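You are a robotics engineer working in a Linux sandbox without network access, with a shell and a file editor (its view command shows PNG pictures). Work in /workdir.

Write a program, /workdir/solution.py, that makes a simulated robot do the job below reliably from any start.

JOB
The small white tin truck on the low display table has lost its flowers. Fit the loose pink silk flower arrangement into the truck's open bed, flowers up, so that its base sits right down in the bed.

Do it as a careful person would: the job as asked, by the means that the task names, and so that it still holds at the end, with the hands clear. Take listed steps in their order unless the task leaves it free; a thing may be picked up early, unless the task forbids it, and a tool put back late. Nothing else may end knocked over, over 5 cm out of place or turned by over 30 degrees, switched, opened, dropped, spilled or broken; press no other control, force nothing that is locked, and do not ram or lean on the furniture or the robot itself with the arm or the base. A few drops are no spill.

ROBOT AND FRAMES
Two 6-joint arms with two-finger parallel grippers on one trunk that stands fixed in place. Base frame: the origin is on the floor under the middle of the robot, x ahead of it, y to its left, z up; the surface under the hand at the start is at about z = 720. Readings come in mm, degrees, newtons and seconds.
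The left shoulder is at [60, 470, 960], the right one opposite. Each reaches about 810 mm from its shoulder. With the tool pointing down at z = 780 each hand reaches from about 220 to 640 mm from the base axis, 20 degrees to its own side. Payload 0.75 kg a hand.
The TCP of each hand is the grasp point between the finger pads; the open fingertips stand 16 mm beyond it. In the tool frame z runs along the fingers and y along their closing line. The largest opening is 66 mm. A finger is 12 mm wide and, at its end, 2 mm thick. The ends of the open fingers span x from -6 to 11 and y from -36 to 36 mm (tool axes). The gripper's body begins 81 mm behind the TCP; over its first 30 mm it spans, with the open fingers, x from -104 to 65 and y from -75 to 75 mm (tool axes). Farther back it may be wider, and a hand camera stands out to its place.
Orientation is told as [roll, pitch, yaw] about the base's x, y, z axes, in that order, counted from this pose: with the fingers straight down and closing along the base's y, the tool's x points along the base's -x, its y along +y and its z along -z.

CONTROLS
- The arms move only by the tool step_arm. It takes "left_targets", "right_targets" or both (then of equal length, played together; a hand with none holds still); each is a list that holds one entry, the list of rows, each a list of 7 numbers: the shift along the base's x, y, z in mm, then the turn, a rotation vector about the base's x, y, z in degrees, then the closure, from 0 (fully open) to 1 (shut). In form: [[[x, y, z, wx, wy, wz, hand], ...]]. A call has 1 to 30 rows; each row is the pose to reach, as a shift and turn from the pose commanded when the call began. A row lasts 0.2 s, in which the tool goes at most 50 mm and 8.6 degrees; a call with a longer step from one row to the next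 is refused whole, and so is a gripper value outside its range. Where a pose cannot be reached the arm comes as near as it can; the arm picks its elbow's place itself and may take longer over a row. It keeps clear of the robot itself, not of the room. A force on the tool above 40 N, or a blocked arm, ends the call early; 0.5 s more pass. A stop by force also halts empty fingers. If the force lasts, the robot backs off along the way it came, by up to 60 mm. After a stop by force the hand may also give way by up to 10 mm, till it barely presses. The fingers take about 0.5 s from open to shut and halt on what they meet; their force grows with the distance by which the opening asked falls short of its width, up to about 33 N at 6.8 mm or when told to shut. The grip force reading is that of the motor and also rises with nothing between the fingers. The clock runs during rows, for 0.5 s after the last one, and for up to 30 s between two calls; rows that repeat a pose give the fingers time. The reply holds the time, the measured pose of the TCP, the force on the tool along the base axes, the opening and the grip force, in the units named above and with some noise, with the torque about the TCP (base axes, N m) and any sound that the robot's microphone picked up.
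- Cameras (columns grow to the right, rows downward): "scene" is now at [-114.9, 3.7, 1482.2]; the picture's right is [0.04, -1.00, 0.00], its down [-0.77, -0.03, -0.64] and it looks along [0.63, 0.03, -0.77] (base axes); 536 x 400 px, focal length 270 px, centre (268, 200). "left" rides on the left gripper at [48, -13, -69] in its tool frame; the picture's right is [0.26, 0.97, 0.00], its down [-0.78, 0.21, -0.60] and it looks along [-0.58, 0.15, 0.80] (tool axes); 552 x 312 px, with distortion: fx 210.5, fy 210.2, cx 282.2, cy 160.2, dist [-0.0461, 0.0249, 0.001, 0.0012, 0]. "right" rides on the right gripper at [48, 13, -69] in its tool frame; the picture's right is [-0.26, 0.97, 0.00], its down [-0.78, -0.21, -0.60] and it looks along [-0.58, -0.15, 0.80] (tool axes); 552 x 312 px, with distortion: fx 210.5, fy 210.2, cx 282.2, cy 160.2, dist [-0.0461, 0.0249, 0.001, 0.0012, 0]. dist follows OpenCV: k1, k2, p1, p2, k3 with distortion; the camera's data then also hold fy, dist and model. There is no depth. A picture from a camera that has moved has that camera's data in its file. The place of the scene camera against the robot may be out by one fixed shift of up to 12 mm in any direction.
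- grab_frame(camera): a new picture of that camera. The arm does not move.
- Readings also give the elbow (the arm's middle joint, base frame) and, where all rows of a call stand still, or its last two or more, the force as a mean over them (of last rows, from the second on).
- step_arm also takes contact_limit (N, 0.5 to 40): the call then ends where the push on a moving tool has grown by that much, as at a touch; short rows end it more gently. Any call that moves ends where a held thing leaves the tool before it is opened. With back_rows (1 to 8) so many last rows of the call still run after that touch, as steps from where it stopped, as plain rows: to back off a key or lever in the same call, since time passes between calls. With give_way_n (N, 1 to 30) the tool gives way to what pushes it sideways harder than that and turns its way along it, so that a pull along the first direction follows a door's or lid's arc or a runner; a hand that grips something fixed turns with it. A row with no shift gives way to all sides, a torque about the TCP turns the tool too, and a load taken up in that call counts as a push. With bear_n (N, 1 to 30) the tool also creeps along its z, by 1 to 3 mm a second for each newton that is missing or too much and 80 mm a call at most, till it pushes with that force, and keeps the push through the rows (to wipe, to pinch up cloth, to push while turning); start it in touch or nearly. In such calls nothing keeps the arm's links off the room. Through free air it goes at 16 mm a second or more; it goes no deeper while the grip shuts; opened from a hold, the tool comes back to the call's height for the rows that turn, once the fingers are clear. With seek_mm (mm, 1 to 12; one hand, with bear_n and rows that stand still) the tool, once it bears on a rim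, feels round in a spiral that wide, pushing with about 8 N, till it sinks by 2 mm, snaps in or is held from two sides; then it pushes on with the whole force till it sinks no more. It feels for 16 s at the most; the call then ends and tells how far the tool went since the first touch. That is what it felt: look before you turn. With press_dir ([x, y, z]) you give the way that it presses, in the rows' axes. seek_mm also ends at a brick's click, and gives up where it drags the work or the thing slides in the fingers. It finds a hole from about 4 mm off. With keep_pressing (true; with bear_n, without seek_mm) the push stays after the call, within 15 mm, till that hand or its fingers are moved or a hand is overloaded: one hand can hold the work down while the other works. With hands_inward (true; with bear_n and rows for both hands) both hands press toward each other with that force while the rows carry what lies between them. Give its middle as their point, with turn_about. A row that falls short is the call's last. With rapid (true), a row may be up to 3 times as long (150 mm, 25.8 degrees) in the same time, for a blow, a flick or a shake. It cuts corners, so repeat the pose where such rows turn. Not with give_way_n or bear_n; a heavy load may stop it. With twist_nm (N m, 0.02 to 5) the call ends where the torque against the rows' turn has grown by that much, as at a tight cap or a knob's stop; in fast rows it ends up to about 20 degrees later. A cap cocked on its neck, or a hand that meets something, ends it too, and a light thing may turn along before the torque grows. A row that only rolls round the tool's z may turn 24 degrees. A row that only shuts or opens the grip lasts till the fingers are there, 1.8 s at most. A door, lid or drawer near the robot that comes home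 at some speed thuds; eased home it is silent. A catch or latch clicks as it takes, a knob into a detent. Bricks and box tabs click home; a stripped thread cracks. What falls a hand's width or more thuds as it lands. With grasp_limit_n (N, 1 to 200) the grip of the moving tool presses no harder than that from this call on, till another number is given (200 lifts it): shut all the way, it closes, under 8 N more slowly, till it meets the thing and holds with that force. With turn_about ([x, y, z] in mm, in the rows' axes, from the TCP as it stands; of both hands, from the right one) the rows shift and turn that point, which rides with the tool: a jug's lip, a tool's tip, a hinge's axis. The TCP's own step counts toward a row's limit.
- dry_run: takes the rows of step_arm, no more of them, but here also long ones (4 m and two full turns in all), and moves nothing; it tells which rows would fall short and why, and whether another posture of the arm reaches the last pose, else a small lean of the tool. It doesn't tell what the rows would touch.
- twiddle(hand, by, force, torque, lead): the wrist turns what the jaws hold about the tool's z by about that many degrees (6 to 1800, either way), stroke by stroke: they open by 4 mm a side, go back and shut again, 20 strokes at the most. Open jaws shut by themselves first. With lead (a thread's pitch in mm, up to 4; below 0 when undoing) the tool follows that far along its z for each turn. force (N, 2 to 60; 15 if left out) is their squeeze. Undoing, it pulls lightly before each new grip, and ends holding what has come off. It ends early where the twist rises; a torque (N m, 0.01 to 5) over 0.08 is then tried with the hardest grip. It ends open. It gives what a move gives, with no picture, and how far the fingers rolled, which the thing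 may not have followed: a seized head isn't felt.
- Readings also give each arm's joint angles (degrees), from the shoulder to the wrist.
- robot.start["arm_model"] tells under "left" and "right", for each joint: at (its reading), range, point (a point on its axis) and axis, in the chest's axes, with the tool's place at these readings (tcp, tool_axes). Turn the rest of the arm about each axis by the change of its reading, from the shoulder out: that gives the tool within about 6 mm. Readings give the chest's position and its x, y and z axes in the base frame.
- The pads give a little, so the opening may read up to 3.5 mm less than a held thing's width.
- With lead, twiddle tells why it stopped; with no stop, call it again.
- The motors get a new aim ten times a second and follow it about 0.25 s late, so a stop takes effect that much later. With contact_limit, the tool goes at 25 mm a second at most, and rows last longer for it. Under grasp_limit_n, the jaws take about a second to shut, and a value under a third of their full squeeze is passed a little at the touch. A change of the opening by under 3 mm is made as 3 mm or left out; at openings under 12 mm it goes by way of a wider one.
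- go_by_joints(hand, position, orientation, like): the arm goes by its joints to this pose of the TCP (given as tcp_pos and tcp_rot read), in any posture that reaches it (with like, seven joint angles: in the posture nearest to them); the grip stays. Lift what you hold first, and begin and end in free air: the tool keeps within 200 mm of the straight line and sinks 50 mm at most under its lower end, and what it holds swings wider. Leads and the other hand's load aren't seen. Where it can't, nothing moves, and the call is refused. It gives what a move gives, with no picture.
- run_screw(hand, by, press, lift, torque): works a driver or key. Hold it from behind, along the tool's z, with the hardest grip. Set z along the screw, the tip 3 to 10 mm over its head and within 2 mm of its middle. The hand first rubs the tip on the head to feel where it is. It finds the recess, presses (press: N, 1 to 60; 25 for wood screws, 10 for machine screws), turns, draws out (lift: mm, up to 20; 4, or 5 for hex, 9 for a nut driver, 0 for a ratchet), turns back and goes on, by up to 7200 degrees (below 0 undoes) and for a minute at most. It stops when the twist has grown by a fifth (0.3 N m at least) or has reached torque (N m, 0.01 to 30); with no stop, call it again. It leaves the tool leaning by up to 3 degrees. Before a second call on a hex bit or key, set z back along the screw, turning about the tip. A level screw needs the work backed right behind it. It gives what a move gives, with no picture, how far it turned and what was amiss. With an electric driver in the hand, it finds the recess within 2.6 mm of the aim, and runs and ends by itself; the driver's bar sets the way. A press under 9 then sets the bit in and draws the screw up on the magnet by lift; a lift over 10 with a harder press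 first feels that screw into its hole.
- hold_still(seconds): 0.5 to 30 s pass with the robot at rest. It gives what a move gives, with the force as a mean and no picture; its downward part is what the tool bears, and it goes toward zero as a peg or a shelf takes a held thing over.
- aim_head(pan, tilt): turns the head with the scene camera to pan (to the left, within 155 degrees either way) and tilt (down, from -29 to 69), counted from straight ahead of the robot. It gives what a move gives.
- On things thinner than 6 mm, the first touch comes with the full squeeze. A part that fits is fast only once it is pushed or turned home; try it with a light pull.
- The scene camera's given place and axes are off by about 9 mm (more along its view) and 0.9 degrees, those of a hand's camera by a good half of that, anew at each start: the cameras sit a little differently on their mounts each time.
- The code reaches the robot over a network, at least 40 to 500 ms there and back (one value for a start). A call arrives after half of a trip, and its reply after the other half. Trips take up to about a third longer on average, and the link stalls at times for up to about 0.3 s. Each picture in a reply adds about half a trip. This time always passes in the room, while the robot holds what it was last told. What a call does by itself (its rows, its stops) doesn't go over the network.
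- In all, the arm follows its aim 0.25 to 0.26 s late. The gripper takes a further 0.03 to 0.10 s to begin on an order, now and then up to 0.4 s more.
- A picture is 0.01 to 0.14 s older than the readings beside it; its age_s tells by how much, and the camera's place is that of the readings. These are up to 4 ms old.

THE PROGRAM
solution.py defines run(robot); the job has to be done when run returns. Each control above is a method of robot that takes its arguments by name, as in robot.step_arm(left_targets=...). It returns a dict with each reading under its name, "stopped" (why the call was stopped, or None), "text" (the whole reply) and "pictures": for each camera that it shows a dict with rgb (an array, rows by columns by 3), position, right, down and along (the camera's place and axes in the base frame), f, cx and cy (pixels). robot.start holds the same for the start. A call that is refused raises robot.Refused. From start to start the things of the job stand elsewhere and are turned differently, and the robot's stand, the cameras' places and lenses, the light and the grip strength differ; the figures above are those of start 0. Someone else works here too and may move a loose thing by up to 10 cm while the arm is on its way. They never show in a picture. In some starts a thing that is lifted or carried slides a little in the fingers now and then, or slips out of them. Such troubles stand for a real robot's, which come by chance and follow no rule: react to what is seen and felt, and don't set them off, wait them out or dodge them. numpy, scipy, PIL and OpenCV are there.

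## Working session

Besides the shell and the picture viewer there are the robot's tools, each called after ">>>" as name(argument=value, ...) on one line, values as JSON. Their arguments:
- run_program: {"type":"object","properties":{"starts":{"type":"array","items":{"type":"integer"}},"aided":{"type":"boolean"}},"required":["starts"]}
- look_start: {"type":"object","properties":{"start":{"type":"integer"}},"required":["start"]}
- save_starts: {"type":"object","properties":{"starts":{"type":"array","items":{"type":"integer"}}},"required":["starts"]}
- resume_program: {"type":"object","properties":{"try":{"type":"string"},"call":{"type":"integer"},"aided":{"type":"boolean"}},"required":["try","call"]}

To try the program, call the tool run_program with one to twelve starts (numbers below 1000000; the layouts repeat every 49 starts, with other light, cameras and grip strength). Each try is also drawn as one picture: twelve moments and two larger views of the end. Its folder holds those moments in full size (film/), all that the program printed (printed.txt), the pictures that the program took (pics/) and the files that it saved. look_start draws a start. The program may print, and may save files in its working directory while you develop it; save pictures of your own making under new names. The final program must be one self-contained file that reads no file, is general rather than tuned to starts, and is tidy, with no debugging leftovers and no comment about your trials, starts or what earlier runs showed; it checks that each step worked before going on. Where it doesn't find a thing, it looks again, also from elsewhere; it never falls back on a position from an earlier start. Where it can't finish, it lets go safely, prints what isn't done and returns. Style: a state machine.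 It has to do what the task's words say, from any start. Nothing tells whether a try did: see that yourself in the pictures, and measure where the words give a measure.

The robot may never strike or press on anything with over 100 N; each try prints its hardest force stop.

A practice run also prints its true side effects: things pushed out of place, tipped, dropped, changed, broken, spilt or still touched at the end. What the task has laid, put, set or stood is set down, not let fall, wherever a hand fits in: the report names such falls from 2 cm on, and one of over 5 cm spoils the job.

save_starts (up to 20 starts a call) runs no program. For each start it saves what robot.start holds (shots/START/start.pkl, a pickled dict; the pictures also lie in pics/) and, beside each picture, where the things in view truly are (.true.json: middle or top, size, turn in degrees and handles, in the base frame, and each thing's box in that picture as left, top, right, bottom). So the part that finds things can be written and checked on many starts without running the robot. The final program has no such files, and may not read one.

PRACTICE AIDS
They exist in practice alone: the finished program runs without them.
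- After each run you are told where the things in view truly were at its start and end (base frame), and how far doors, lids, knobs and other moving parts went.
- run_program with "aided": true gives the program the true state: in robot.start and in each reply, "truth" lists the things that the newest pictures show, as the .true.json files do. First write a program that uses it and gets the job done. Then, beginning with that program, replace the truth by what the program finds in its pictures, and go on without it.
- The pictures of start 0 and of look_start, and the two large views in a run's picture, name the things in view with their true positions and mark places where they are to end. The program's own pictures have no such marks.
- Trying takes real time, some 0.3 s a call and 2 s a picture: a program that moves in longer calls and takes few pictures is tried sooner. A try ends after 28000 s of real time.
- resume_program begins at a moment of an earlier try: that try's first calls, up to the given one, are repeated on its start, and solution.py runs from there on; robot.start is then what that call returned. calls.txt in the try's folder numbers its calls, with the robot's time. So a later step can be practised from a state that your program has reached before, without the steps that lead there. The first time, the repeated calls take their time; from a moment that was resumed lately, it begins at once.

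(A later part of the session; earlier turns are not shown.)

```bash
cd /workdir/dev; cat geom.py flow.py edge.py block.py
```

```text
import itertools
from collections import Counter, namedtuple

import cv2
import numpy as np
from numpy.lib.stride_tricks import sliding_window_view
from scipy.interpolate import interp1d
from scipy.ndimage import gaussian_filter1d, map_coordinates
from scipy.optimize import least_squares
from scipy.spatial.transform import Rotation


# ---------------------------------------------------------------- poses (4 x 4, mm, degrees)

def pose(position=(0, 0, 0), turn=(0, 0, 0)):
    """A pose from a position and a rotation vector or matrix."""
    out = np.eye(4)
    out[:3, :3] = turn if np.ndim(turn) == 2 else Rotation.from_rotvec(turn, degrees=True).as_matrix()
    out[:3, 3] = position
    return out


def upright(position, yaw):
    return pose(position, (0, 0, yaw))


def carry(frame, points):
    return np.asarray(points, float) @ frame[:3, :3].T + frame[:3, 3]


def shifted(frame, shift):
    return pose(shift) @ frame


def turned(frame, turn):
    """The pose turned about its own origin by a rotation matrix in the base's axes."""
    return pose(frame[:3, 3], turn @ frame[:3, :3])


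def step_between(start, goal):
    """The shift and the rotation vector from one pose to another, as six numbers."""
    turn = Rotation.from_matrix(goal[:3, :3] @ start[:3, :3].T)
    return np.r_[goal[:3, 3] - start[:3, 3], turn.as_rotvec(degrees=True)]


def wrapped(angle):
    return (angle + 180) % 360 - 180


def yaw_of(frame):
    return np.degrees(np.arctan2(frame[1, 0] - frame[0, 1], frame[0, 0] + frame[1, 1]))


def tilt_of(frame):
    return np.degrees(np.arccos(np.clip(frame[2, 2], -1, 1)))


def unit(vectors):
    return vectors / np.maximum(np.linalg.norm(vectors, axis=-1, keepdims=True), 1e-9)


inverse = np.linalg.inv
size = np.linalg.norm


# ---------------------------------------------------------------- pictures

class View:
    """A picture with its lens and the pose of its camera."""

    def __init__(self, picture, frame=None):
        self.rgb = np.asarray(picture["rgb"], np.float32)
        self.grey = self.rgb.mean(2)
        self.log_grey = np.log(self.grey + 20)
        self.focal = picture["f"]
        self.lens = np.array([[self.focal, 0, picture["cx"]],
                              [0, picture.get("fy", self.focal), picture["cy"]], [0, 0, 1]])
        self.dist = np.array(picture.get("dist", np.zeros(5)), float)
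        if frame is None:
            axes = np.array([picture["right"], picture["down"], picture["along"]]).T
            frame = pose(picture["position"], Rotation.from_matrix(axes).as_matrix())
        self.frame = frame
        self.eye = frame[:3, 3]

    def depth(self, points):
        return (points - self.eye) @ self.frame[:3, 2]

    def project(self, points):
        local = (points - self.eye) @ self.frame[:3, :3]
        x, y = np.moveaxis(np.clip(local[..., :2] / np.maximum(local[..., 2:], 1), -2, 2), -1, 0)
        k1, k2, p1, p2, k3 = self.dist
        r2 = x * x + y * y
        gain = 1 + r2 * (k1 + r2 * (k2 + r2 * k3))
        flat = np.stack([x * gain + 2 * p1 * x * y + p2 * (r2 + 2 * x * x),
                         y * gain + 2 * p2 * x * y + p1 * (r2 + 2 * y * y)], -1)
        return flat * self.lens.diagonal()[:2] + self.lens[:2, 2]

    def rays(self, pixels):
        flat = cv2.undistortPoints(np.reshape(pixels, (-1, 1, 2)).astype(float), self.lens, self.dist)[:, 0]
        return np.c_[flat, np.ones(len(flat))] @ self.frame[:3, :3].T

    def at_height(self, pixels, height):
        """Where the rays through these pixels come down to that height."""
        rays = self.rays(pixels)
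        return self.eye + rays * ((height - self.eye[2]) / np.minimum(rays[:, 2:], -1e-3))

    def shows(self, pixels, margin=2):
        limit = np.array(self.rgb.shape[1::-1]) - 1 - margin
        return ((pixels >= margin) & (pixels <= limit)).all(-1)


def sample(image, pixels):
    return map_coordinates(image, np.moveaxis(pixels[..., ::-1], -1, 0), order=1, mode="nearest")


def blur(image, sigma):
    return cv2.GaussianBlur(image, (0, 0), sigma)


def slopes(image, sigma):
    return [cv2.Sobel(blur(image, sigma), cv2.CV_32F, *way) / 8 for way in ((1, 0), (0, 1))]


# ---------------------------------------------------------------- the flower arrangement
# Its frame: origin under the middle of the block, x along the block toward the end that has no flowers.

BLOCK = np.array([107.0, 72.0, 59.0])
FLOWER_MIDDLE = np.array([-12.0, 0.0, 99.0])
# Dark dots on the blossoms (their centres, and gaps between petals): the place of each, and the way it faces.
BLOSSOMS = np.array([
    [-79.7, -0.5, 93.4, -0.8, -0.2, 0.6], [-73.2, 0.5, 115.9, -0.1, 0.8, -0.6],
    [-73.1, -11.0, 105.8, -0.7, -0.1, 0.7], [-71.9, -22.5, 104.8, -0.5, -0.8, 0.4],
    [-71.5, -30.4, 86.9, -0.5, -0.8, 0.4], [-71.2, -44.6, 78.7, -0.7, -0.2, 0.7],
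    [-70.1, -17.3, 111.3, -0.3, 0.4, 0.9], [-70.0, 39.8, 82.8, -0.8, 0.3, 0.5],
    [-69.2, -23.0, 94.7, -0.5, -0.7, 0.5], [-68.0, 13.8, 93.6, -0.2, 0.8, 0.5],
    [-67.9, -50.5, 81.2, -0.5, -0.7, 0.5], [-66.2, 3.6, 108.8, -0.1, 0.5, 0.8],
    [-61.2, -27.1, 105.0, 0.2, -0.8, 0.5], [-60.2, -44.9, 59.2, -0.5, -0.7, 0.5],
    [-59.6, -54.0, 80.5, -0.5, -0.7, 0.6], [-59.1, 37.8, 90.3, 0.2, 0.7, 0.7],
    [-57.1, -43.1, 88.2, -0.5, -0.2, 0.9], [-55.4, -19.0, 105.9, -0.1, -0.2, 1.0],
    [-53.6, 49.7, 84.7, -0.1, 0.8, 0.6], [-50.6, -36.7, 90.7, -0.2, -0.3, 0.9],
    [-50.0, -1.2, 109.0, 0.1, -0.2, 1.0], [-47.9, -11.4, 109.4, -0.2, 0.1, 1.0],
    [-47.3, -25.1, 103.5, 0.1, -0.5, 0.8], [-45.0, -50.5, 72.6, 0.6, -0.8, 0.1],
    [-39.2, 42.3, 89.0, -0.4, 0.0, 0.9], [-33.1, 28.7, 104.6, -0.2, -0.1, 1.0],
    [-20.5, 28.1, 109.5, -0.4, 0.0, 0.9], [-20.3, -46.5, 85.5, -0.5, -0.8, 0.3],
    [-19.9, 69.2, 87.0, 0.0, 0.9, 0.4], [-18.1, 41.0, 104.3, -0.1, 0.3, 1.0],
    [-13.0, -42.8, 96.6, -0.2, -0.2, 0.9], [-4.8, -56.2, 83.3, 0.3, -0.9, 0.4],
    [0.1, -49.5, 93.9, 0.6, -0.6, 0.6], [2.2, -37.4, 95.6, 0.2, -0.7, 0.7],
    [3.7, 45.3, 103.4, 0.9, 0.2, 0.2], [12.0, -46.3, 94.5, 0.1, -0.6, 0.8],
    [12.3, -63.0, 74.3, -0.7, -0.6, 0.5], [13.8, -53.1, 88.3, 0.1, -0.5, 0.9],
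    [20.6, -64.6, 84.6, 0.6, -0.8, 0.3], [21.5, 42.7, 95.4, 0.0, 0.5, 0.9],
    [22.7, -49.7, 98.8, -0.7, -0.4, 0.5], [23.6, -60.6, 65.9, -0.5, -0.9, -0.2],
    [29.4, 30.3, 102.5, 0.3, 0.3, 0.9], [29.9, -59.3, 81.9, 0.2, -0.8, 0.5],
    [33.4, -45.3, 90.2, 0.4, 0.1, 0.9], [34.5, -68.5, 63.5, -0.7, -0.5, 0.5],
    [39.1, -50.7, 67.5, 0.9, -0.3, 0.3], [39.5, 38.9, 102.4, 0.2, 0.0, 1.0],
    [43.5, 48.7, 93.2, 0.4, 0.7, 0.6], [43.5, 23.1, 96.7, 0.8, -0.3, 0.5],
    [50.7, 34.8, 94.5, 0.5, -0.1, 0.9], [51.3, 37.7, 78.5, 0.9, -0.1, 0.3],
])


def find_dots(view, radius):
    """Pixels of small dark red spots that have lighter petals all round at that radius."""
    green = blur(view.rgb[..., 1], max(0.5, 0.22 * radius))
    dip = blur(green, 0.5 * radius) - green
    tint = blur(view.rgb, 0.3 * radius)
    peaks = (dip == cv2.dilate(dip, np.ones((3, 3)))) & (dip > 0.015 * green) & (tint[..., 0] > 1.15 * tint[..., 1])
    rows, cols = np.nonzero(peaks[1:-1, 1:-1])
    pixels = np.c_[cols, rows] + 1.0
    for axis, step in enumerate(np.eye(2)):
        before, here, after = (sample(dip, pixels.round() + k * step) for k in (-1, 0, 1))
        pixels[:, axis] += np.clip(0.5 * (before - after) / (before - 2 * here + after - 1e-6), -0.49, 0.49)
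    angles = np.arange(16) * np.pi / 8
    ring = sample(green, pixels[:, None] + radius * np.c_[np.cos(angles), np.sin(angles)])
    centre = sample(green, pixels)
    rise = ring.min(1) - centre
    return pixels[(rise > 0.03 * (centre + 15)) & (rise > 0.25 * (np.median(ring, 1) - centre))]


def dots_near(view, middle):
    radius = np.clip(2.6 * view.focal / max(view.depth(middle), 1), 2.4, 7)
    return find_dots(view, radius)


def facing_blossoms(view, frame):
    places = carry(frame, BLOSSOMS[:, :3])
    facing = (unit(view.eye - places) * unit(BLOSSOMS[:, 3:] @ frame[:3, :3].T)).sum(1) > 0.35
    return BLOSSOMS[facing & view.shows(view.project(places), 4) & (view.depth(places) > 30), :3]


def match_blossoms(view, dots, frame, gate):
    places = facing_blossoms(view, frame)
    if not len(places) or not len(dots):
        return places[:0], dots[:0]
    gaps = size(view.project(carry(frame, places))[:, None] - dots, axis=2)
    near = gaps.min(1) < gate
    return places[near], dots[gaps.argmin(1)[near]]


def blossom_score(view, dots, frame):
    """How well the blossoms agree with the dots: about 1 for each."""
    places, pixels = match_blossoms(view, dots, frame, 1.2)
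    return np.exp(-(size(view.project(carry(frame, places)) - pixels, axis=1) / 0.9) ** 2).sum()


def adjust(frame, pivot, misfit, spread, scale):
    """Robustly move a pose so that misfit(pose), in pixels, gets small; spread is how far it may be off."""
    about = frame @ pose(pivot)
    moved = lambda step: about @ pose(step[:3], step[3:]) @ pose(-pivot)
    step = np.zeros(6)
    for _ in range(4):
        error = misfit(moved(step))
        slope = np.array([misfit(moved(step + 0.01 * way)) - error for way in np.eye(6)]).T / 0.01
        weight = 1 / (scale ** 2 + error ** 2)
        stiffness = 1 / np.square(spread)
        step = step - np.linalg.solve(slope.T * weight @ slope + np.diag(stiffness),
                                      slope.T * weight @ error + stiffness * step)
    return moved(step)


def fit_blossoms(view, dots, frame, gates=(4, 3, 2, 1.5, 1.2)):
    """Refine the arrangement's pose; also gives its score."""
    for gate in gates:
        places, pixels = match_blossoms(view, dots, frame, gate)
        if len(places) < 4:
            return frame, 0.0
        frame = adjust(frame, FLOWER_MIDDLE, lambda f: (view.project(carry(f, places)) - pixels).ravel(),
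                       [12, 12, 12, 4, 4, 4], 0.3 * gate)
    return frame, blossom_score(view, dots, frame)


def locate_flowers(view, near, reach):
    """The pose of the upright arrangement whose flowers lie within reach of near, and its agreement."""
    dots = dots_near(view, near)
    dots = dots[size(view.at_height(dots, near[2]) - near, axis=1) < reach + 90] if len(dots) else dots
    if len(dots) < 6:
        return None, 0.0
    guesses = []
    for yaw, rise in itertools.product(range(0, 360, 4), (-14, 0, 14)):
        frame = upright(near + [0, 0, rise], yaw) @ pose(-FLOWER_MIDDLE)
        places = carry(frame, BLOSSOMS[:, :3])
        places = places[(unit(view.eye - places) * (BLOSSOMS[:, 3:] @ frame[:3, :3].T)).sum(1) > 0.5]
        rays = view.rays(dots)
        hits = view.eye + rays * ((places[:, None, 2:] - view.eye[2]) / np.minimum(rays[:, 2:], -1e-3))
        shifts = (hits - places[:, None])[..., :2].reshape(-1, 2)
        bins = np.arange(-reach, reach + 1, 1.5)
        votes = blur(np.histogram2d(*shifts.T, bins=(bins, bins))[0], 1.2)
        best = np.unravel_index(votes.argmax(), votes.shape)
        guesses.append((votes.max(), shifted(frame, [*(bins[list(best)] + 0.75), 0])))
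    guesses.sort(key=lambda guess: -guess[0])
    return max((fit_blossoms(view, dots, frame) for _, frame in guesses[:12]), key=lambda fit: fit[1])


def search_flowers(view, table):
    """The place within the arms' reach where the picture is most densely pink, if there is one."""
    white = np.median(view.rgb[view.grey >= np.percentile(view.grey, 85)], axis=0)
    red, green, blue = np.moveaxis(np.log(blur(view.rgb, 0.8) / white + 0.05), -1, 0)
    pink = (red - green > 0.13) & (red - green < 0.55) & (green - blue < 0.7 * (red - green)) & (red > -1.6)
    places = np.moveaxis(np.mgrid[150:750:6, -750:750:6, :1], 0, -1)[:, :, 0] + [0, 0, table + 90]
    pixels = view.project(places)
    density = blur(sample(pink.astype(np.float32), pixels) * view.shows(pixels) * (view.depth(places) > 30), 6)
    density[size(places[..., :2], axis=2) > 750] = 0
    return places.reshape(-1, 3)[density.argmax()] if density.max() > 0.38 else None


# ---------------------------------------------------------------- edge models

# Kinds of edge: lighter on the left of the way it runs; a thin dark line; any change.
STEP, SEAM, CORNER = range(3)


class Edges:
    """Points on a thing's edges. One shows if its face looks at the camera and the face behind it doesn't."""

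    def __init__(self, chains, spacing):
        rows = []
        for kind, face, behind, corners in chains:
            corners = np.array(corners, float)
            for a, b in zip(corners[:-1], corners[1:]):
                count = max(1, round(size(b - a) / spacing))
                rows += [[kind, *(a + (k + 0.5) / count * (b - a)), *unit(b - a), *face, *behind] for k in range(count)]
        rows = np.array(rows)
        self.kinds = rows[:, 0].astype(int)
        self.points, self.tangents, self.faces, self.behind = np.split(rows[:, 1:], 4, axis=1)

    def seen(self, view, frame):
        """The indices of the points that show, their pixels, and the step to the left of each edge."""
        sight = unit(carry(inverse(frame), view.eye) - self.points)
        points = carry(frame, self.points)
        pixels, normals = across(view, points, self.tangents @ frame[:3, :3].T)
        shown = (((sight * self.faces).sum(1) > 0.25) & ((sight * self.behind).sum(1) <= 0)
                 & (np.abs((sight * self.tangents).sum(1)) < 0.95) & (view.depth(points) > 30) & view.shows(pixels, 4))
        return np.flatnonzero(shown), pixels[shown], normals[shown]


def across(view, points, tangents):
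    """The pixels of points on lines, and the unit step to the left of each line in the picture."""
    pixels = view.project(points)
    way = unit(view.project(points + tangents) - pixels)
    return pixels, np.stack([way[..., 1], -way[..., 0]], -1)


def snap(view, kinds, pixels, normals, reach):
    """The pixel near each of these where the picture has that kind of edge, and whether it is distinct."""
    steps = np.arange(-reach - 3, reach + 3.01, 0.5)
    line = pixels[:, None] + steps[:, None] * normals[:, None]
    along = normals[:, None, ::-1] * [1, -1]
    profile = sum(sample(view.grey, line + k * along) for k in (-1.2, 0, 1.2)) / 3
    rise = gaussian_filter1d(profile, 1.2, order=1) * 6
    dip = gaussian_filter1d(profile - profile.mean(1, keepdims=True), 1.8, order=2) * 16
    response = np.choose(kinds[:, None], [rise, dip, np.abs(rise)])[:, 5:-5]
    steps = steps[5:-5]
    before, here, after = response[:, :-2], response[:, 1:-1], response[:, 2:]
    peaks = np.where((here >= before) & (here > after), here, 0)
    best = np.arange(len(pixels)), (peaks * np.exp(-0.5 * (steps[1:-1] / reach) ** 2)).argmax(1)
    between = 0.25 * (before - after)[best] / np.minimum((before - 2 * here + after)[best], -1e-6)
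    offset = steps[1:-1][best[1]] + np.clip(between, -0.25, 0.25)
    return pixels + normals * offset[:, None], peaks[best] > 4


def match_edges(view, edges, frame, reach, lowest=0):
    """A function that gives a pose's misfit to the edges found near this pose, and how many should show."""
    index, pixels, normals = edges.seen(view, frame)
    found, distinct = snap(view, edges.kinds[index], pixels, normals, reach)
    distinct &= carry(frame, edges.points[index])[:, 2] > lowest
    points, found, normals = edges.points[index[distinct]], found[distinct], normals[distinct]
    return lambda f: ((view.project(carry(f, points)) - found) * normals).sum(1), len(index)


def agreement(error):
    return np.exp(-(error / 0.7) ** 2).sum()


def slide_edges(view, edges, guesses, reach, stride):
    """Slide each guessed pose over the picture to where its edges run the picture's way; best first."""
    spread = 0.6 * stride + 0.4
    gx, gy = slopes(view.grey, 0.7)
    field = blur(np.dstack([gx * gx - gy * gy, 2 * gx * gy]), spread) / (blur(gx * gx + gy * gy, spread) + 2)[..., None]
    field = np.pad(field, ((reach, reach), (reach, reach), (0, 0))).astype(np.float32)
    windows = sliding_window_view(field, (2 * reach + 1, 2 * reach + 1), (0, 1))[..., ::stride, ::stride]
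    ranked = []
    for frame in guesses:
        index, pixels, normals = edges.seen(view, frame)
        if len(index) < 20:
            continue
        ways = np.c_[normals[:, 0] ** 2 - normals[:, 1] ** 2, 2 * normals.prod(1)]
        cols, rows = pixels.round().astype(int).T
        votes = np.tensordot(ways.astype(np.float32), windows[rows, cols], 2) / np.sqrt(len(index))
        shift = np.array(np.unravel_index(votes.argmax(), votes.shape))[::-1] * stride - reach
        ranked.append((votes.max(), frame, pixels.mean(0), shift))
    ranked.sort(key=lambda entry: -entry[0])
    for _, frame, pixel, shift in ranked:
        before, after = view.rays([pixel, pixel + shift])
        yield shifted(frame, (after - before) * view.depth(carry(frame, edges.points.mean(0))))


# ---------------------------------------------------------------- the arrangement, seen from the side

def block_outline(half_length, half_width):
    """Each side's bottom edge, and its upright edges where the next side is turned away."""
    chains = []
    for quarter in range(4):
        side = upright(np.zeros(3), 90 * quarter)
        out, half = (half_width, half_length) if quarter % 2 else (half_length, half_width)
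        face, left = side[:3, 0], side[:3, 1]
        chains += [(STEP, face, (0, 0, -1), carry(side, [(out, half - 5, 0), (out, 5 - half, 0)])),
                   (STEP, face, -left, carry(side, [(out, -half, 4), (out, -half, 40)])),
                   (STEP, face, left, carry(side, [(out, half, 40), (out, half, 4)]))]
    return Edges(chains, 3)


BLOCK_OUTLINE = block_outline(53.4, 35.6)
FOOT_EDGES = BLOCK * [(0, -0.5, 0), (0, 0.5, 0), (-0.5, 0, 0), (0.5, 0, 0)]
FALLEN_TILT = 71.0                  # how far over it lies on its flowers
OUTLINE_WEIGHT = 0.3                # what an edge point counts for beside a blossom


def fit_block(view, dots, frame, rim, reaches=(2.5, 2, 1.5, 1.2)):
    """Refine the arrangement's pose by its blossoms and by its block's outline above the rim's height."""
    for reach in reaches:
        outline_misfit, _ = match_edges(view, BLOCK_OUTLINE, frame, reach, lowest=rim + 4)
        places, pixels = match_blossoms(view, dots, frame, reach)
        misfit = lambda f: np.r_[(view.project(carry(f, places)) - pixels).ravel(), OUTLINE_WEIGHT * outline_misfit(f)]
        frame = adjust(frame, FLOWER_MIDDLE, misfit, [10, 10, 10, 4, 4, 4], 0.25 * reach)
    return frame, blossom_score(view, dots, frame) + 0.03 * agreement(outline_misfit(frame))


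def slide_blossoms(view, dots, guesses, reach):
    """Slide each guessed pose over the picture to where most blossoms fall on dots; best first."""
    ranked = []
    for frame in guesses:
        pixels = view.project(carry(frame, facing_blossoms(view, frame)))
        shifts = (dots - pixels[:, None]).reshape(-1, 2)
        shifts = shifts[size(shifts, axis=1) < reach]
        if len(shifts):
            kinship = np.exp(-(size(shifts - shifts[:, None], axis=2) / 1.6) ** 2)
            votes = kinship.sum(1)
            ranked.append((votes.max(), frame, pixels.mean(0), kinship[votes.argmax()] @ shifts / votes.max()))
    ranked.sort(key=lambda entry: -entry[0])
    for _, frame, pixel, shift in ranked:
        before, after = view.rays([pixel, pixel + shift])
        yield shifted(frame, (after - before) * view.depth(carry(frame, FLOWER_MIDDLE)))


def locate_hanging(view, frame, rim):
    """Look for the arrangement near this pose; it may have swung about its fern."""
    dots = dots_near(view, carry(frame, FLOWER_MIDDLE))
    sight = carry(frame, FLOWER_MIDDLE) - view.eye
    turns = itertools.product((-3, 0, 3), (-3, 0, 3, 6, 9, 12), (-6, -3, 0, 3, 6))
    guesses = (shifted(frame @ pose(FERN, turn) @ pose(-FERN), farther * sight)
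               for turn in turns for farther in (-0.03, 0, 0.03))
    slid = itertools.islice(slide_blossoms(view, dots, guesses, 25), 12)
    return max((fit_block(view, dots, guess, rim) for guess in slid), key=lambda fit: fit[1], default=(None, 0.0))


def tipped(edge, angle):
    """The arrangement's pose after it has tipped by that angle over this point of its bottom edge."""
    return pose(edge, angle * np.cross([0, 0, 1], unit(edge))) @ pose(-edge)


def locate_fallen(view, near, table):
    """The pose of the arrangement if it lies on one of its sides with its flowers near that place, and its score."""
    dots = dots_near(view, near)
    guesses = []
    for edge, yaw in itertools.product(FOOT_EDGES, range(0, 360, 6)):
        frame = upright(np.zeros(3), yaw) @ tipped(edge, FALLEN_TILT)
        guesses.append(shifted(frame, [*(near - carry(frame, FLOWER_MIDDLE))[:2], table]))
    slid = [*itertools.islice(slide_edges(view, BLOCK_OUTLINE, guesses, 60, 2), 25),
            *itertools.islice(slide_blossoms(view, dots, guesses, 60), 15)]
    fits = (fit_block(view, dots, fit_block(view, dots, guess, -np.inf, (5, 4))[0], -np.inf) for guess in slid)
    return max(fits, key=lambda fit: fit[1], default=(None, 0.0))
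```

```bash
cd /workdir/dev; cat truck.py fing.py arms.py plan.py
```

```text
# ---------------------------------------------------------------- the truck
# Its frame: origin on the table under the middle of the bed, x toward the cab.

BED_FLOOR, ARCH_TOP, BED_RIM = 31.0, 74.5, 87.0
REAR_AXLE = -8.7
TRUCK_MIDDLE = np.array([50.0, 0.0, 70.0])
UP, RIGHT, REAR, NONE = (0, 0, 1), (0, -1, 0), (-1, 0, 0), (0, 0, 0)


def wheel(x):
    angles = np.radians(np.arange(60, -241, -25))
    return np.c_[x + 18 * np.cos(angles), np.full(len(angles), -60), 27 + 18 * np.sin(angles)]


def with_left_side(chains):
    mirror = np.array([1, -1, 1])
    return [(kind, face * side, NONE, (corners * side)[::side[1]])
            for kind, face, corners in chains for side in (np.abs(mirror), mirror)]


TRUCK_MARKS = with_left_side([
    (STEP, UP, [(42, -39.6, 86.7), (-56.7, -39.6, 86.7), (-56.7, 0, 86.7)]),           # rim
    (STEP, RIGHT, wheel(REAR_AXLE)), (STEP, RIGHT, wheel(177.6)),
    (STEP, RIGHT, [(120, -39.5, 97.8), (69, -39.5, 97.8)]),                             # window
    (STEP, RIGHT, [(67.9, -42, 100), (67.9, -42, 135.1), (112, -42, 135.1)]),
    (SEAM, RIGHT, [(57.9, -42, 34), (57.9, -42, 83)]),                                  # door
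    (SEAM, RIGHT, [(134, -42, 60), (134, -42, 94)]),
    (SEAM, RIGHT, [(75, -43.4, 84.3), (88, -43.4, 84.3)]),
    (SEAM, RIGHT, [(152, -38.7, 82.4), (198, -38.7, 82.4)]),                            # hood
    (STEP, RIGHT, [(40, -61.7, 24.6), (135, -61.7, 24.6)]),                             # running board
    (SEAM, REAR, [(56.7, 0, 135.5), (56.7, -38, 135.5)]),                               # cab
    (CORNER, REAR, [(56.7, -41.8, 93), (56.7, -41.8, 130)]),
    (STEP, REAR, [(-59.3, 0, 70.1), (-59.3, -15, 70.1), (-59.3, -15, 61.5)]),           # price label
    (SEAM, REAR, [(-59.3, 0, 54.1), (-59.3, -11, 54.1)]),
    (STEP, REAR, [(-59.3, 0, 27), (-59.3, -40, 27)]),                                   # tailgate
    (CORNER, REAR, [(-59.3, -42.3, 45), (-59.3, -42.3, 83)]),
])
TRUCK_TOP = with_left_side([
    (CORNER, UP, [(-45, -62, 53), (28, -62, 53)]), (CORNER, UP, [(148, -62, 53), (212, -62, 53)]),   # fenders
    (CORNER, UP, [(60, 0, 143), (60, -40, 143), (117, -40, 143), (117, 0, 143)]),                    # roof
])
TRUCK = Edges(TRUCK_MARKS, 4)
TRUCK_ROUGHLY = Edges(TRUCK_MARKS + TRUCK_TOP, 12)


def fit_truck(view, frame, reaches=(4, 3, 2, 1.5)):
    """Refine the truck's pose; also gives how many more of its edge points agree than would by chance."""
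    for reach in reaches:
        misfit, count = match_edges(view, TRUCK, frame, reach)
        frame = adjust(frame, TRUCK_MIDDLE, misfit, [10, 10, 10, 3, 3, 3], 0.3 * reach)
    return frame, agreement(misfit(frame)) - 0.35 * count


def best_truck(view, guesses, reach, stride):
    slid = itertools.islice(slide_edges(view, TRUCK_ROUGHLY, guesses, reach, stride), 10)
    fits = [fit_truck(view, frame) for frame in slid]
    if not fits:
        return None, 0.0
    return fit_truck(view, max(fits, key=lambda fit: fit[1])[0], (2, 1.5))


def search_truck(view, table):
    """Look for the truck in the whole picture, wherever an arm could reach it."""
    height, width = view.grey.shape
    pixels = np.mgrid[20:width:40, 20:height:40].reshape(2, -1).T
    places = view.at_height(pixels, table + TRUCK_MIDDLE[2])
    places = places[(places[:, 0] > 200) & (size(places[:, :2], axis=1) < 750)]
    guesses = (upright(place, yaw) @ pose(-TRUCK_MIDDLE) for place in places for yaw in range(-180, 180, 9))
    return best_truck(view, guesses, 22, 2)


def locate_truck(view, frame):
    """Look for the truck near this pose."""
    middle = carry(frame, TRUCK_MIDDLE)
    sight = middle - view.eye
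    guesses = (pose(middle + farther * sight, roll * unit(sight)) @ upright(np.zeros(3), yaw) @ pose(-middle) @ frame
               for farther in (-0.1, -0.05, 0, 0.05, 0.1) for roll in (-5, 0, 5) for yaw in (-10, -5, 0, 5, 10))
    return best_truck(view, guesses, 48, 2)


def track_truck(view, frame):
    """Like locate_truck, but quick where the truck is nearly where it is expected."""
    fit = fit_truck(view, frame, (3, 2, 1.5))
    if fit[1] < 70:
        fit = max(fit, best_truck(view, [frame], 30, 2), key=lambda fit: fit[1])
    return fit if fit[1] >= 70 else max(fit, locate_truck(view, frame), key=lambda fit: fit[1])


# ---------------------------------------------------------------- the fingers in the hand's picture

# Outline of an open finger's end in the tool frame; the other finger is its mirror image in y.
FINGER = np.array([[13.6, 41.4, -5.0], [10.7, 32.2, 12.2], [0.9, 31.9, 11.7], [-5.2, 33.6, -5.0]])


def outline(corners, count=10):
    """Points along a chain of corners, and the chain's direction at each."""
    along = np.linspace(0.15, 0.85, count)[:, None]
    points = [a + along * (b - a) for a, b in zip(corners[:-1], corners[1:])]
    return np.concatenate(points), np.repeat(unit(np.diff(corners, axis=0)), count, axis=0)


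def snap_to_steps(image, pixels, normals, reach):
    """The strongest rise of brightness along each normal: its pixel and its height."""
    steps = np.arange(-reach - 1.5, reach + 1.51, 0.25)
    profile = sample(image, pixels[:, None] + steps[:, None] * normals[:, None])
    rise, steps = profile[:, 6:] - profile[:, :-6], steps[3:-3]
    top = rise.max(1, keepdims=True)
    weight = np.maximum(rise - 0.6 * top, 0) * (np.abs(steps - steps[rise.argmax(1), None]) < 1.6) + 1e-9
    return pixels + normals * ((weight * steps).sum(1) / weight.sum(1))[:, None], top[:, 0]


def calibrate_mount(picture, mount):
    """The camera's pose in the tool frame, from the open fingers' outline, and the share of it that is seen."""
    view = View(picture, mount)
    sides = outline(FINGER[::-1]), outline(FINGER * [1, -1, 1])
    points, tangents = (np.concatenate(part) for part in zip(*sides))
    shifts = np.array(list(itertools.product(np.arange(-18, 18.1, 1.2), repeat=3)))
    pixels, normals = across(view, points + shifts[:, None], tangents)
    contrast = sample(view.log_grey, pixels + 2 * normals) - sample(view.log_grey, pixels - 2 * normals)
    tool = pose(shifts[np.clip(contrast, -0.3, 0.6).sum(1).argmax()])
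    for reach in (3, 2):
        pixels, normals = across(view, carry(tool, points), tangents)
        found, rise = snap_to_steps(view.rgb.mean(2), pixels, normals, reach)
        clear = rise > 10
        misfit = lambda f: ((view.project(carry(f, points)) - found) * normals).sum(1)[clear]
        tool = adjust(tool, np.zeros(3), misfit, [5, 5, 5, 0.1, 0.1, 0.1], 0.5)
    return inverse(tool) @ mount, np.sum(np.abs(misfit(tool)) < 1) / len(points)


# ---------------------------------------------------------------- the arms

HANDS = ("left", "right")
OTHER = dict(zip(HANDS, HANDS[::-1]))
OPEN, AJAR, SHUT = 0.0, 0.55, 1.0
SHOULDER = np.array([60.0, -470.0, 960.0])          # the right one; the left arm is reckoned as its mirror image
MIRROR = {"left": np.diag([1.0, -1, 1, 1]), "right": np.eye(4)}
UPPER_ARM, FOREARM, WRIST_TO_TCP, ELBOW_CRANK = 305.9, 300.0, 199.7, 11.23
JOINT_LOW, JOINT_HIGH = np.array([-100, -95, 24, -110, 12, -165]), np.array([120, 66, 165, 110, 120, 165])
JOINT_PLAY = np.array([0.16, 1.22, 0.6, 0.15, 0.3, 0.2])      # how far friction lets each joint trail its aim
DOWN = pose(turn=np.diag([-1.0, 1.0, -1.0]))
QUARTER = Rotation.from_euler("y", 90, degrees=True)


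def pointing(position, heading, lean):
    """A tool pose whose fingers lean from straight down toward the heading, with the camera behind them."""
    return upright(position, heading) @ pose(turn=(0, -lean, 0)) @ DOWN


def joints_for(hand, tool):
    """The six joint angles that put the tool there; the arm is stretched where that is too far."""
    tool = MIRROR[hand] @ tool @ MIRROR[hand]
    wrist = tool[:3, 3] - WRIST_TO_TCP * tool[:3, 2] - SHOULDER
    span = np.clip(size(wrist), 50, UPPER_ARM + FOREARM - 0.01)
    base = np.degrees(np.arctan2(wrist[1], wrist[0]))
    rise = np.degrees(np.arctan2(wrist[2], size(wrist[:2])))
    at_shoulder = np.degrees(np.arccos((UPPER_ARM ** 2 + span ** 2 - FOREARM ** 2) / (2 * UPPER_ARM * span)))
    at_elbow = np.degrees(np.arccos((UPPER_ARM ** 2 + FOREARM ** 2 - span ** 2) / (2 * UPPER_ARM * FOREARM)))
    shoulder, elbow = 90 - ELBOW_CRANK - rise - at_shoulder, 180 + ELBOW_CRANK - at_elbow
    forearm = Rotation.from_euler("ZY", [base, shoulder + elbow - 90], degrees=True)
    in_forearm = forearm.inv() * Rotation.from_matrix(tool[:3, :3]) * QUARTER.inv()
    return np.r_[base, shoulder, elbow, in_forearm.as_euler("XYX", degrees=True)]


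def tool_at(hand, joints):
    base, shoulder, elbow = joints[:3]
    upper = Rotation.from_euler("ZY", [base, shoulder + ELBOW_CRANK - 90], degrees=True)
    forearm = Rotation.from_euler("ZY", [base, shoulder + elbow - 90], degrees=True)
    axes = (forearm * Rotation.from_euler("XYX", joints[3:], degrees=True) * QUARTER).as_matrix()
    position = SHOULDER + upper.apply([UPPER_ARM, 0, 0]) + forearm.apply([FOREARM, 0, 0]) + WRIST_TO_TCP * axes[:, 2]
    return MIRROR[hand] @ pose(position, axes) @ MIRROR[hand]


def leeway(hand, tool):
    """By how many degrees the tightest joint stays inside its comfortable range; below 0 if out of reach."""
    joints = joints_for(hand, tool)
    return min((joints - JOINT_LOW).min(), (JOINT_HIGH - joints).min())


def route(hand, stops, speed, turn_rate):
    """Tool poses 0.2 s apart on straight lines through the stops, starting and ending gently."""
    joints = np.array([joints_for(hand, stop) for stop in stops])
    places = np.array([stop[:3, 3] for stop in stops])
    times = np.maximum(size(np.diff(places, axis=0), axis=1) / speed,
                       size(np.diff(joints[:, [0, 3, 4, 5]], axis=0), axis=1) / turn_rate)
    times = np.r_[0, np.cumsum(times + 1e-3)]
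    share = np.linspace(0, 1, int(times[-1] / 0.2) + 3)[1:]
    moments = times[-1] * np.minimum(share * (0.6 + share * (2.05 - 1.65 * share)), 1)
    between = interp1d(times, np.c_[places, joints], axis=0)(moments)
    return [pose(row[:3], tool_at(hand, row[3:])[:3, :3]) for row in between]


def row_steps(start, goal):
    """Poses on the way to the goal, no farther apart than a row may step."""
    shift, turn = np.split(step_between(start, goal), 2)
    count = int(max(size(shift) / 48, size(turn) / 8.2)) + 1
    return [pose(start[:3, 3] + share * shift, pose(turn=share * turn)[:3, :3] @ start[:3, :3])
            for share in np.arange(1, count + 1) / count]


class Body:
    """The robot with its latest readings.

    The hands truly stand some degrees off their readings, so tool poses here include what the pictures have shown
    of that bias. Moves are aimed from the measured pose and lead each joint by its play."""

    def __init__(self, robot):
        self.robot = robot
        self.reading = robot.start
        self.closure = dict.fromkeys(HANDS, OPEN)
        self.lead = {hand: np.zeros(6) for hand in HANDS}
        self.bias = {hand: np.eye(3) for hand in HANDS}
        self.mount, self.mount_trust = {}, {}
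        for hand in HANDS:
            picture = robot.start["pictures"][hand]
            self.mount[hand], self.mount_trust[hand] = inverse(self.tool(hand)) @ View(picture).frame, 0.5
            self.check_mount(hand, picture)

    def check_mount(self, hand, picture):
        if self.mount_trust[hand] < 0.9 and self.closure[hand] == OPEN:
            mount, trust = calibrate_mount(picture, self.mount[hand])
            if trust > self.mount_trust[hand]:
                self.mount[hand], self.mount_trust[hand] = mount, trust

    def tool_read(self, hand):
        turn = Rotation.from_euler("xyz", self.reading[hand + "_tcp_rot"], degrees=True)
        return pose(self.reading[hand + "_tcp_pos"], turn.as_matrix()) @ DOWN

    def tool(self, hand):
        return turned(self.tool_read(hand), self.bias[hand])

    def gap(self, hand):
        return self.reading[hand + "_finger_gap"]

    def reaches(self, hand, *tools, spare=2):
        return all(leeway(hand, turned(tool, self.bias[hand].T)) >= spare for tool in tools)

    def look(self, camera):
        picture = self.robot.grab_frame(camera=camera)["pictures"][camera]
        if camera not in HANDS:
            return View(picture)
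        self.check_mount(camera, picture)
        return View(picture, self.tool(camera) @ self.mount[camera])

    def learn_bias(self, hand, seen, yaw=None):
        """Take up the bias shown by a thing that stands level (at that yaw); gives the thing's corrected pose."""
        turn = upright(np.zeros(3), yaw_of(seen) if yaw is None else yaw)[:3, :3] @ seen[:3, :3].T
        self.bias[hand] = turn @ self.bias[hand]
        tcp = self.tool(hand)[:3, 3]
        return pose(tcp, turn) @ shifted(seen, -tcp)

    def send(self, rows):
        targets = {hand + "_targets": [[[*map(float, row), self.closure[hand]] for row in rows[hand]]] for hand in rows}
        self.reading = self.robot.step_arm(**targets)
        return not self.reading["stopped"]

    def set_fingers(self, hand, closure):
        self.closure[hand] = closure
        self.send({hand: np.zeros((2, 6))})

    def aims_through(self, hand, goals, speed, turn_rate):
        """The poses to aim at row by row, from the present one on, and the joints' angles and leads in the end."""
        stops = [self.tool_read(hand)] + [turned(goal, self.bias[hand].T) for goal in goals]
        joints, lead = joints_for(hand, stops[0]), self.lead[hand]
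        aims = [tool_at(hand, joints + lead)]
        for tool in route(hand, stops, speed, turn_rate):
            joints, before = joints_for(hand, tool), joints
            lead = np.clip(lead + 8 * (joints - before), -JOINT_PLAY, JOINT_PLAY)
            aims += row_steps(aims[-1], tool_at(hand, joints + lead))
        return aims, joints, lead

    def move(self, paths, speed=160, turn_rate=36, touching=False):
        """Take each of these hands through its list of tool poses; False if something stopped the arms.

        What a joint falls short is made up for by the next move, unless the hand is meant to be touching."""
        plans = {hand: self.aims_through(hand, goals, speed, turn_rate) for hand, goals in paths.items()}
        count = max(len(aims) for aims, _, _ in plans.values())
        for first in range(0, count - 1, 30):
            parts = {hand: (aims + aims[-1:] * count)[first:min(first + 31, count)] for hand, (aims, _, _) in plans.items()}
            if not self.send({hand: [step_between(part[0], aim) for aim in part[1:]] for hand, part in parts.items()}):
                self.lead.update({hand: np.zeros(6) for hand in paths})
                return False
        for hand, (_, joints, lead) in plans.items():
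            short = joints - joints_for(hand, self.tool_read(hand))
            if not touching:
                short = np.clip(lead + short, -JOINT_PLAY, JOINT_PLAY) - lead
            self.lead[hand] = lead + np.where(short * lead < 0, 0.3 * short, short)
        return True

    def settle(self, hand, goal):
        """Go slowly to this pose, and again while the hand comes to rest beside it; False if it doesn't get there."""
        for tolerance in (2, 3, 3.5, 4.5):
            self.move({hand: [goal]}, speed=40, turn_rate=12)
            error = size(step_between(self.tool(hand), goal))
            if not tolerance < error < 14:
                break
        return error < 6


# ---------------------------------------------------------------- planning

TABLE = 720.0
PLATFORM_EDGE = 180.0               # the robot's own platform reaches this far over the table
# The arrangement is held by its upright fern, the only part that is both narrow and firm: (heading, lean) of the hand.
FERN = np.array([-36.8, 1.0, 120.5])
FERN_FORWARD = np.array([0.95, -0.32, 0.0])
PLACING_GRIPS = [(-19, 10), (-19, 15), (-19, 20), (-19, 0), (-19, 26)]
FAR_GRIP = (-19, 33)
GRIPS = PLACING_GRIPS + [(161, 0), (161, -10), (161, 10), (-19, -10), (161, -20), (161, -27), FAR_GRIP]
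PUMPKIN_TOP = np.array([0.0, -6.0, 126.0])          # the firm place to press on, nearly over the wheel arches
PLACER, WATCHER = HANDS             # one hand lowers the arrangement into the bed, the other one's camera guides it
FOOTPRINT = np.array([(x, side * y, 0) for side in (1, -1) for x, y in
                      [(-87, 10), (-82, 35), (-70, 60), (-45, 68), (-20, 72), (15, 68), (45, 62), (70, 60), (93, 52)]])
# Poses of the arrangement in the truck's frame.
ARRIVAL = pose([-22, 0, BED_RIM + 33])
HOVER = pose([1.0, -1.5, BED_RIM + 12])
SEATED = pose([0.5, 0, BED_FLOOR])
RESTING = [SEATED, pose([0, 0, 58]), pose([0, -3, 69], (-8, -4, 0)), pose([0, 3, 69], (8, -4, 0))]
BED_MIDDLE = np.array([-10.0, 0.0, BED_RIM + 10])
SKIM = 16.0                         # how high it is carried while it is moved about on the table

Plan = namedtuple("Plan", "hand grip path into_bed")


def grip_pose(heading, lean):
    """The tool's pose in the arrangement's frame: fingertips at the fern's foot, pads across its thickest part."""
    return pointing(FERN, heading, lean) @ pose([-5, 0, -12])


def pressing_pose(body, flowers):
    """The placer's pose with the tips of its shut fingers on the pumpkin, as upright as its reach allows."""
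    tools = [pointing(carry(flowers, PUMPKIN_TOP), yaw_of(flowers) - 19, lean) @ pose([-3, 0, -16])
             for lean in range(10, 41, 5)]
    return next((tool for tool in tools if body.reaches(PLACER, raised(tool, 40), raised(tool, -40))), tools[-1])


def raised(frame, height):
    return shifted(frame, [0, 0, height])


def bearing(hand, place):
    """The heading from that arm's shoulder to the place."""
    x, y = (place - carry(MIRROR[hand], SHOULDER))[:2]
    return np.degrees(np.arctan2(y, x))


def parking(hand):
    place = carry(MIRROR[hand], [300, -350, 1060])
    return pointing(place, bearing(hand, place), 0)


def facing(body, hand, tool, target, distance):
    """The tool moved, without turning, to where its camera has the target ahead of the fingertips."""
    mount = body.mount[hand]
    sight = mount[:3, :3] @ unit(np.array([0, -0.33, 1]))
    return pose(target, tool[:3, :3]) @ pose(-distance * sight - mount[:3, 3])


def vantages(body, hand, target, headings, leans, distances):
    """Tool poses within reach that show the target."""
    tools = (facing(body, hand, pointing(target, heading, lean), target, distance)
             for distance, lean, heading in itertools.product(distances, leans, headings))
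    return (tool for tool in tools if body.reaches(hand, tool, spare=6))


def hands_apart(tool, *others):
    """The least distance between the grippers' bodies' middles."""
    return min(size(carry(tool, [0, 0, -110]) - carry(other, [0, 0, -110])) for other in others)


def clearances(flowers, truck):
    """How far the arrangement's outline stays from the truck and from the platform; below 0 where they overlap."""
    points = carry(flowers, FOOTPRINT)
    beyond = np.abs(carry(inverse(truck), points)[:, :2] - [88, 0]) - [150, 64]
    from_truck = size(np.maximum(beyond, 0), axis=1) + np.minimum(beyond.max(1), 0)
    return np.array([from_truck.min(), points[:, 0].min() - PLATFORM_EDGE])


def way_to_bed(flowers, truck):
    """The arrangement's poses on the way up and over the bed, coming from behind the cab."""
    start = inverse(truck) @ flowers
    (x, y, z), yaw, height = start[:3, 3], yaw_of(start), ARRIVAL[2, 3]
    above = upright([x, y, max(z, height - 12)], yaw)
    beside = upright([min(x, -30), np.clip(y, -110, 110), height], yaw / 2)
    return [truck @ stop for stop in (above, beside, ARRIVAL)]


def plan_placing(body, flowers, truck, grips=PLACING_GRIPS):
    """A plan to take the arrangement straight into the bed, if that is a short way that the placer can go."""
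    start = inverse(truck) @ flowers
    if abs(yaw_of(start)) > 55 or start[0, 3] > 60 or size(start[:2, 3]) > 290:
        return None
    path = way_to_bed(flowers, truck)
    stops = [raised(flowers, 55), flowers, *path, truck @ HOVER, truck @ SEATED]
    for spare, grip in itertools.product((9, 2), itertools.starmap(grip_pose, grips)):
        if body.reaches(PLACER, *(stop @ grip for stop in stops), spare=spare):
            return Plan(PLACER, grip, path, True)
    return None


def staging_spots(body, flowers, truck):
    """Poses on the table near the truck from which the placer can take the arrangement into the bed; best first."""
    spots = []
    for x, y, yaw in itertools.product(range(-220, 61, 10), range(-220, 221, 20), range(-45, 46, 15)):
        spot = truck @ upright([x, y, 0], yaw)
        spot[2, 3] = flowers[2, 3]
        room = clearances(spot, truck).min()
        spots.append((size([x, y]) + abs(yaw) + 0.2 * size(spot[:3, 3] - flowers[:3, 3]) - 2 * min(room, 55), room, spot))
    spots.sort(key=lambda entry: entry[0])
    for least_room, margin in ((35, 28), (30, 22), (30, 12), (22, 0)):
        for _, room, spot in spots:
            beyond = shifted(spot, upright(np.zeros(3), bearing(PLACER, spot[:3, 3]))[:3, 0] * margin)
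            if room >= least_room and plan_placing(body, beyond, truck) and plan_placing(body, spot, truck):
                yield spot


def skimming_ways(flowers, spot, truck):
    """Paths just over the table from the arrangement's pose to the spot that keep clear of the truck."""
    turn = wrapped(yaw_of(spot) - yaw_of(flowers))
    least = np.min([(25, 25), clearances(flowers, truck) - 4, clearances(spot, truck) - 1], axis=0)
    away = unit((flowers[:3, 3] - carry(truck, TRUCK_MIDDLE)) * [1, 1, 0])
    for detour, angle in itertools.product((0, 30, 60), (turn, turn - 360 * np.sign(turn))):
        shares = np.linspace(0, 1, max(6, int(abs(angle) / 20) + 2))
        path = [upright(flowers[:3, 3] + share * (spot - flowers)[:3, 3] + detour * np.sin(np.pi * share) * away,
                        yaw_of(flowers) + share * angle) for share in shares]
        if abs(angle) < 240 and all((clearances(stop, truck) >= least).all() for stop in path):
            yield path


def plan_staging(body, flowers, truck, hands):
    """A plan to move the arrangement along the table to a staging spot."""
    picks = [(hand, grip) for hand in hands for grip in itertools.starmap(grip_pose, GRIPS)
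             if body.reaches(hand, flowers @ grip, raised(flowers, 55) @ grip)]
    for spot in staging_spots(body, flowers, truck) if picks else ():
        for path, (hand, grip) in itertools.product(skimming_ways(flowers, spot, truck), picks):
            if body.reaches(hand, *(raised(stop, SKIM) @ grip for stop in path[::-1]), raised(spot, 55) @ grip):
                return Plan(hand, grip, path, False)
    return None


def watch_places(body, truck, placer_tools):
    """Poses from which the watcher sees the bed and keeps clear of the placer; best first."""
    for heading in yaw_of(truck) + np.array([55, 64, 47, 72, 40]):
        tools = vantages(body, WATCHER, carry(truck, BED_MIDDLE), [heading], (40, 45, 50), (305, 330, 360, 390))
        yield from itertools.islice((tool for tool in tools if hands_apart(tool, *placer_tools) > 222), 1)


def standby(watch, placer_tools):
    """The watcher's pose swung aside about its shoulder till it is well out of the placer's way."""
    swung = (upright(SHOULDER, -swing) @ shifted(watch, -SHOULDER) for swing in range(0, 61, 5))
    return next((tool for tool in swung if hands_apart(tool, *placer_tools) > 280), parking(WATCHER))
```

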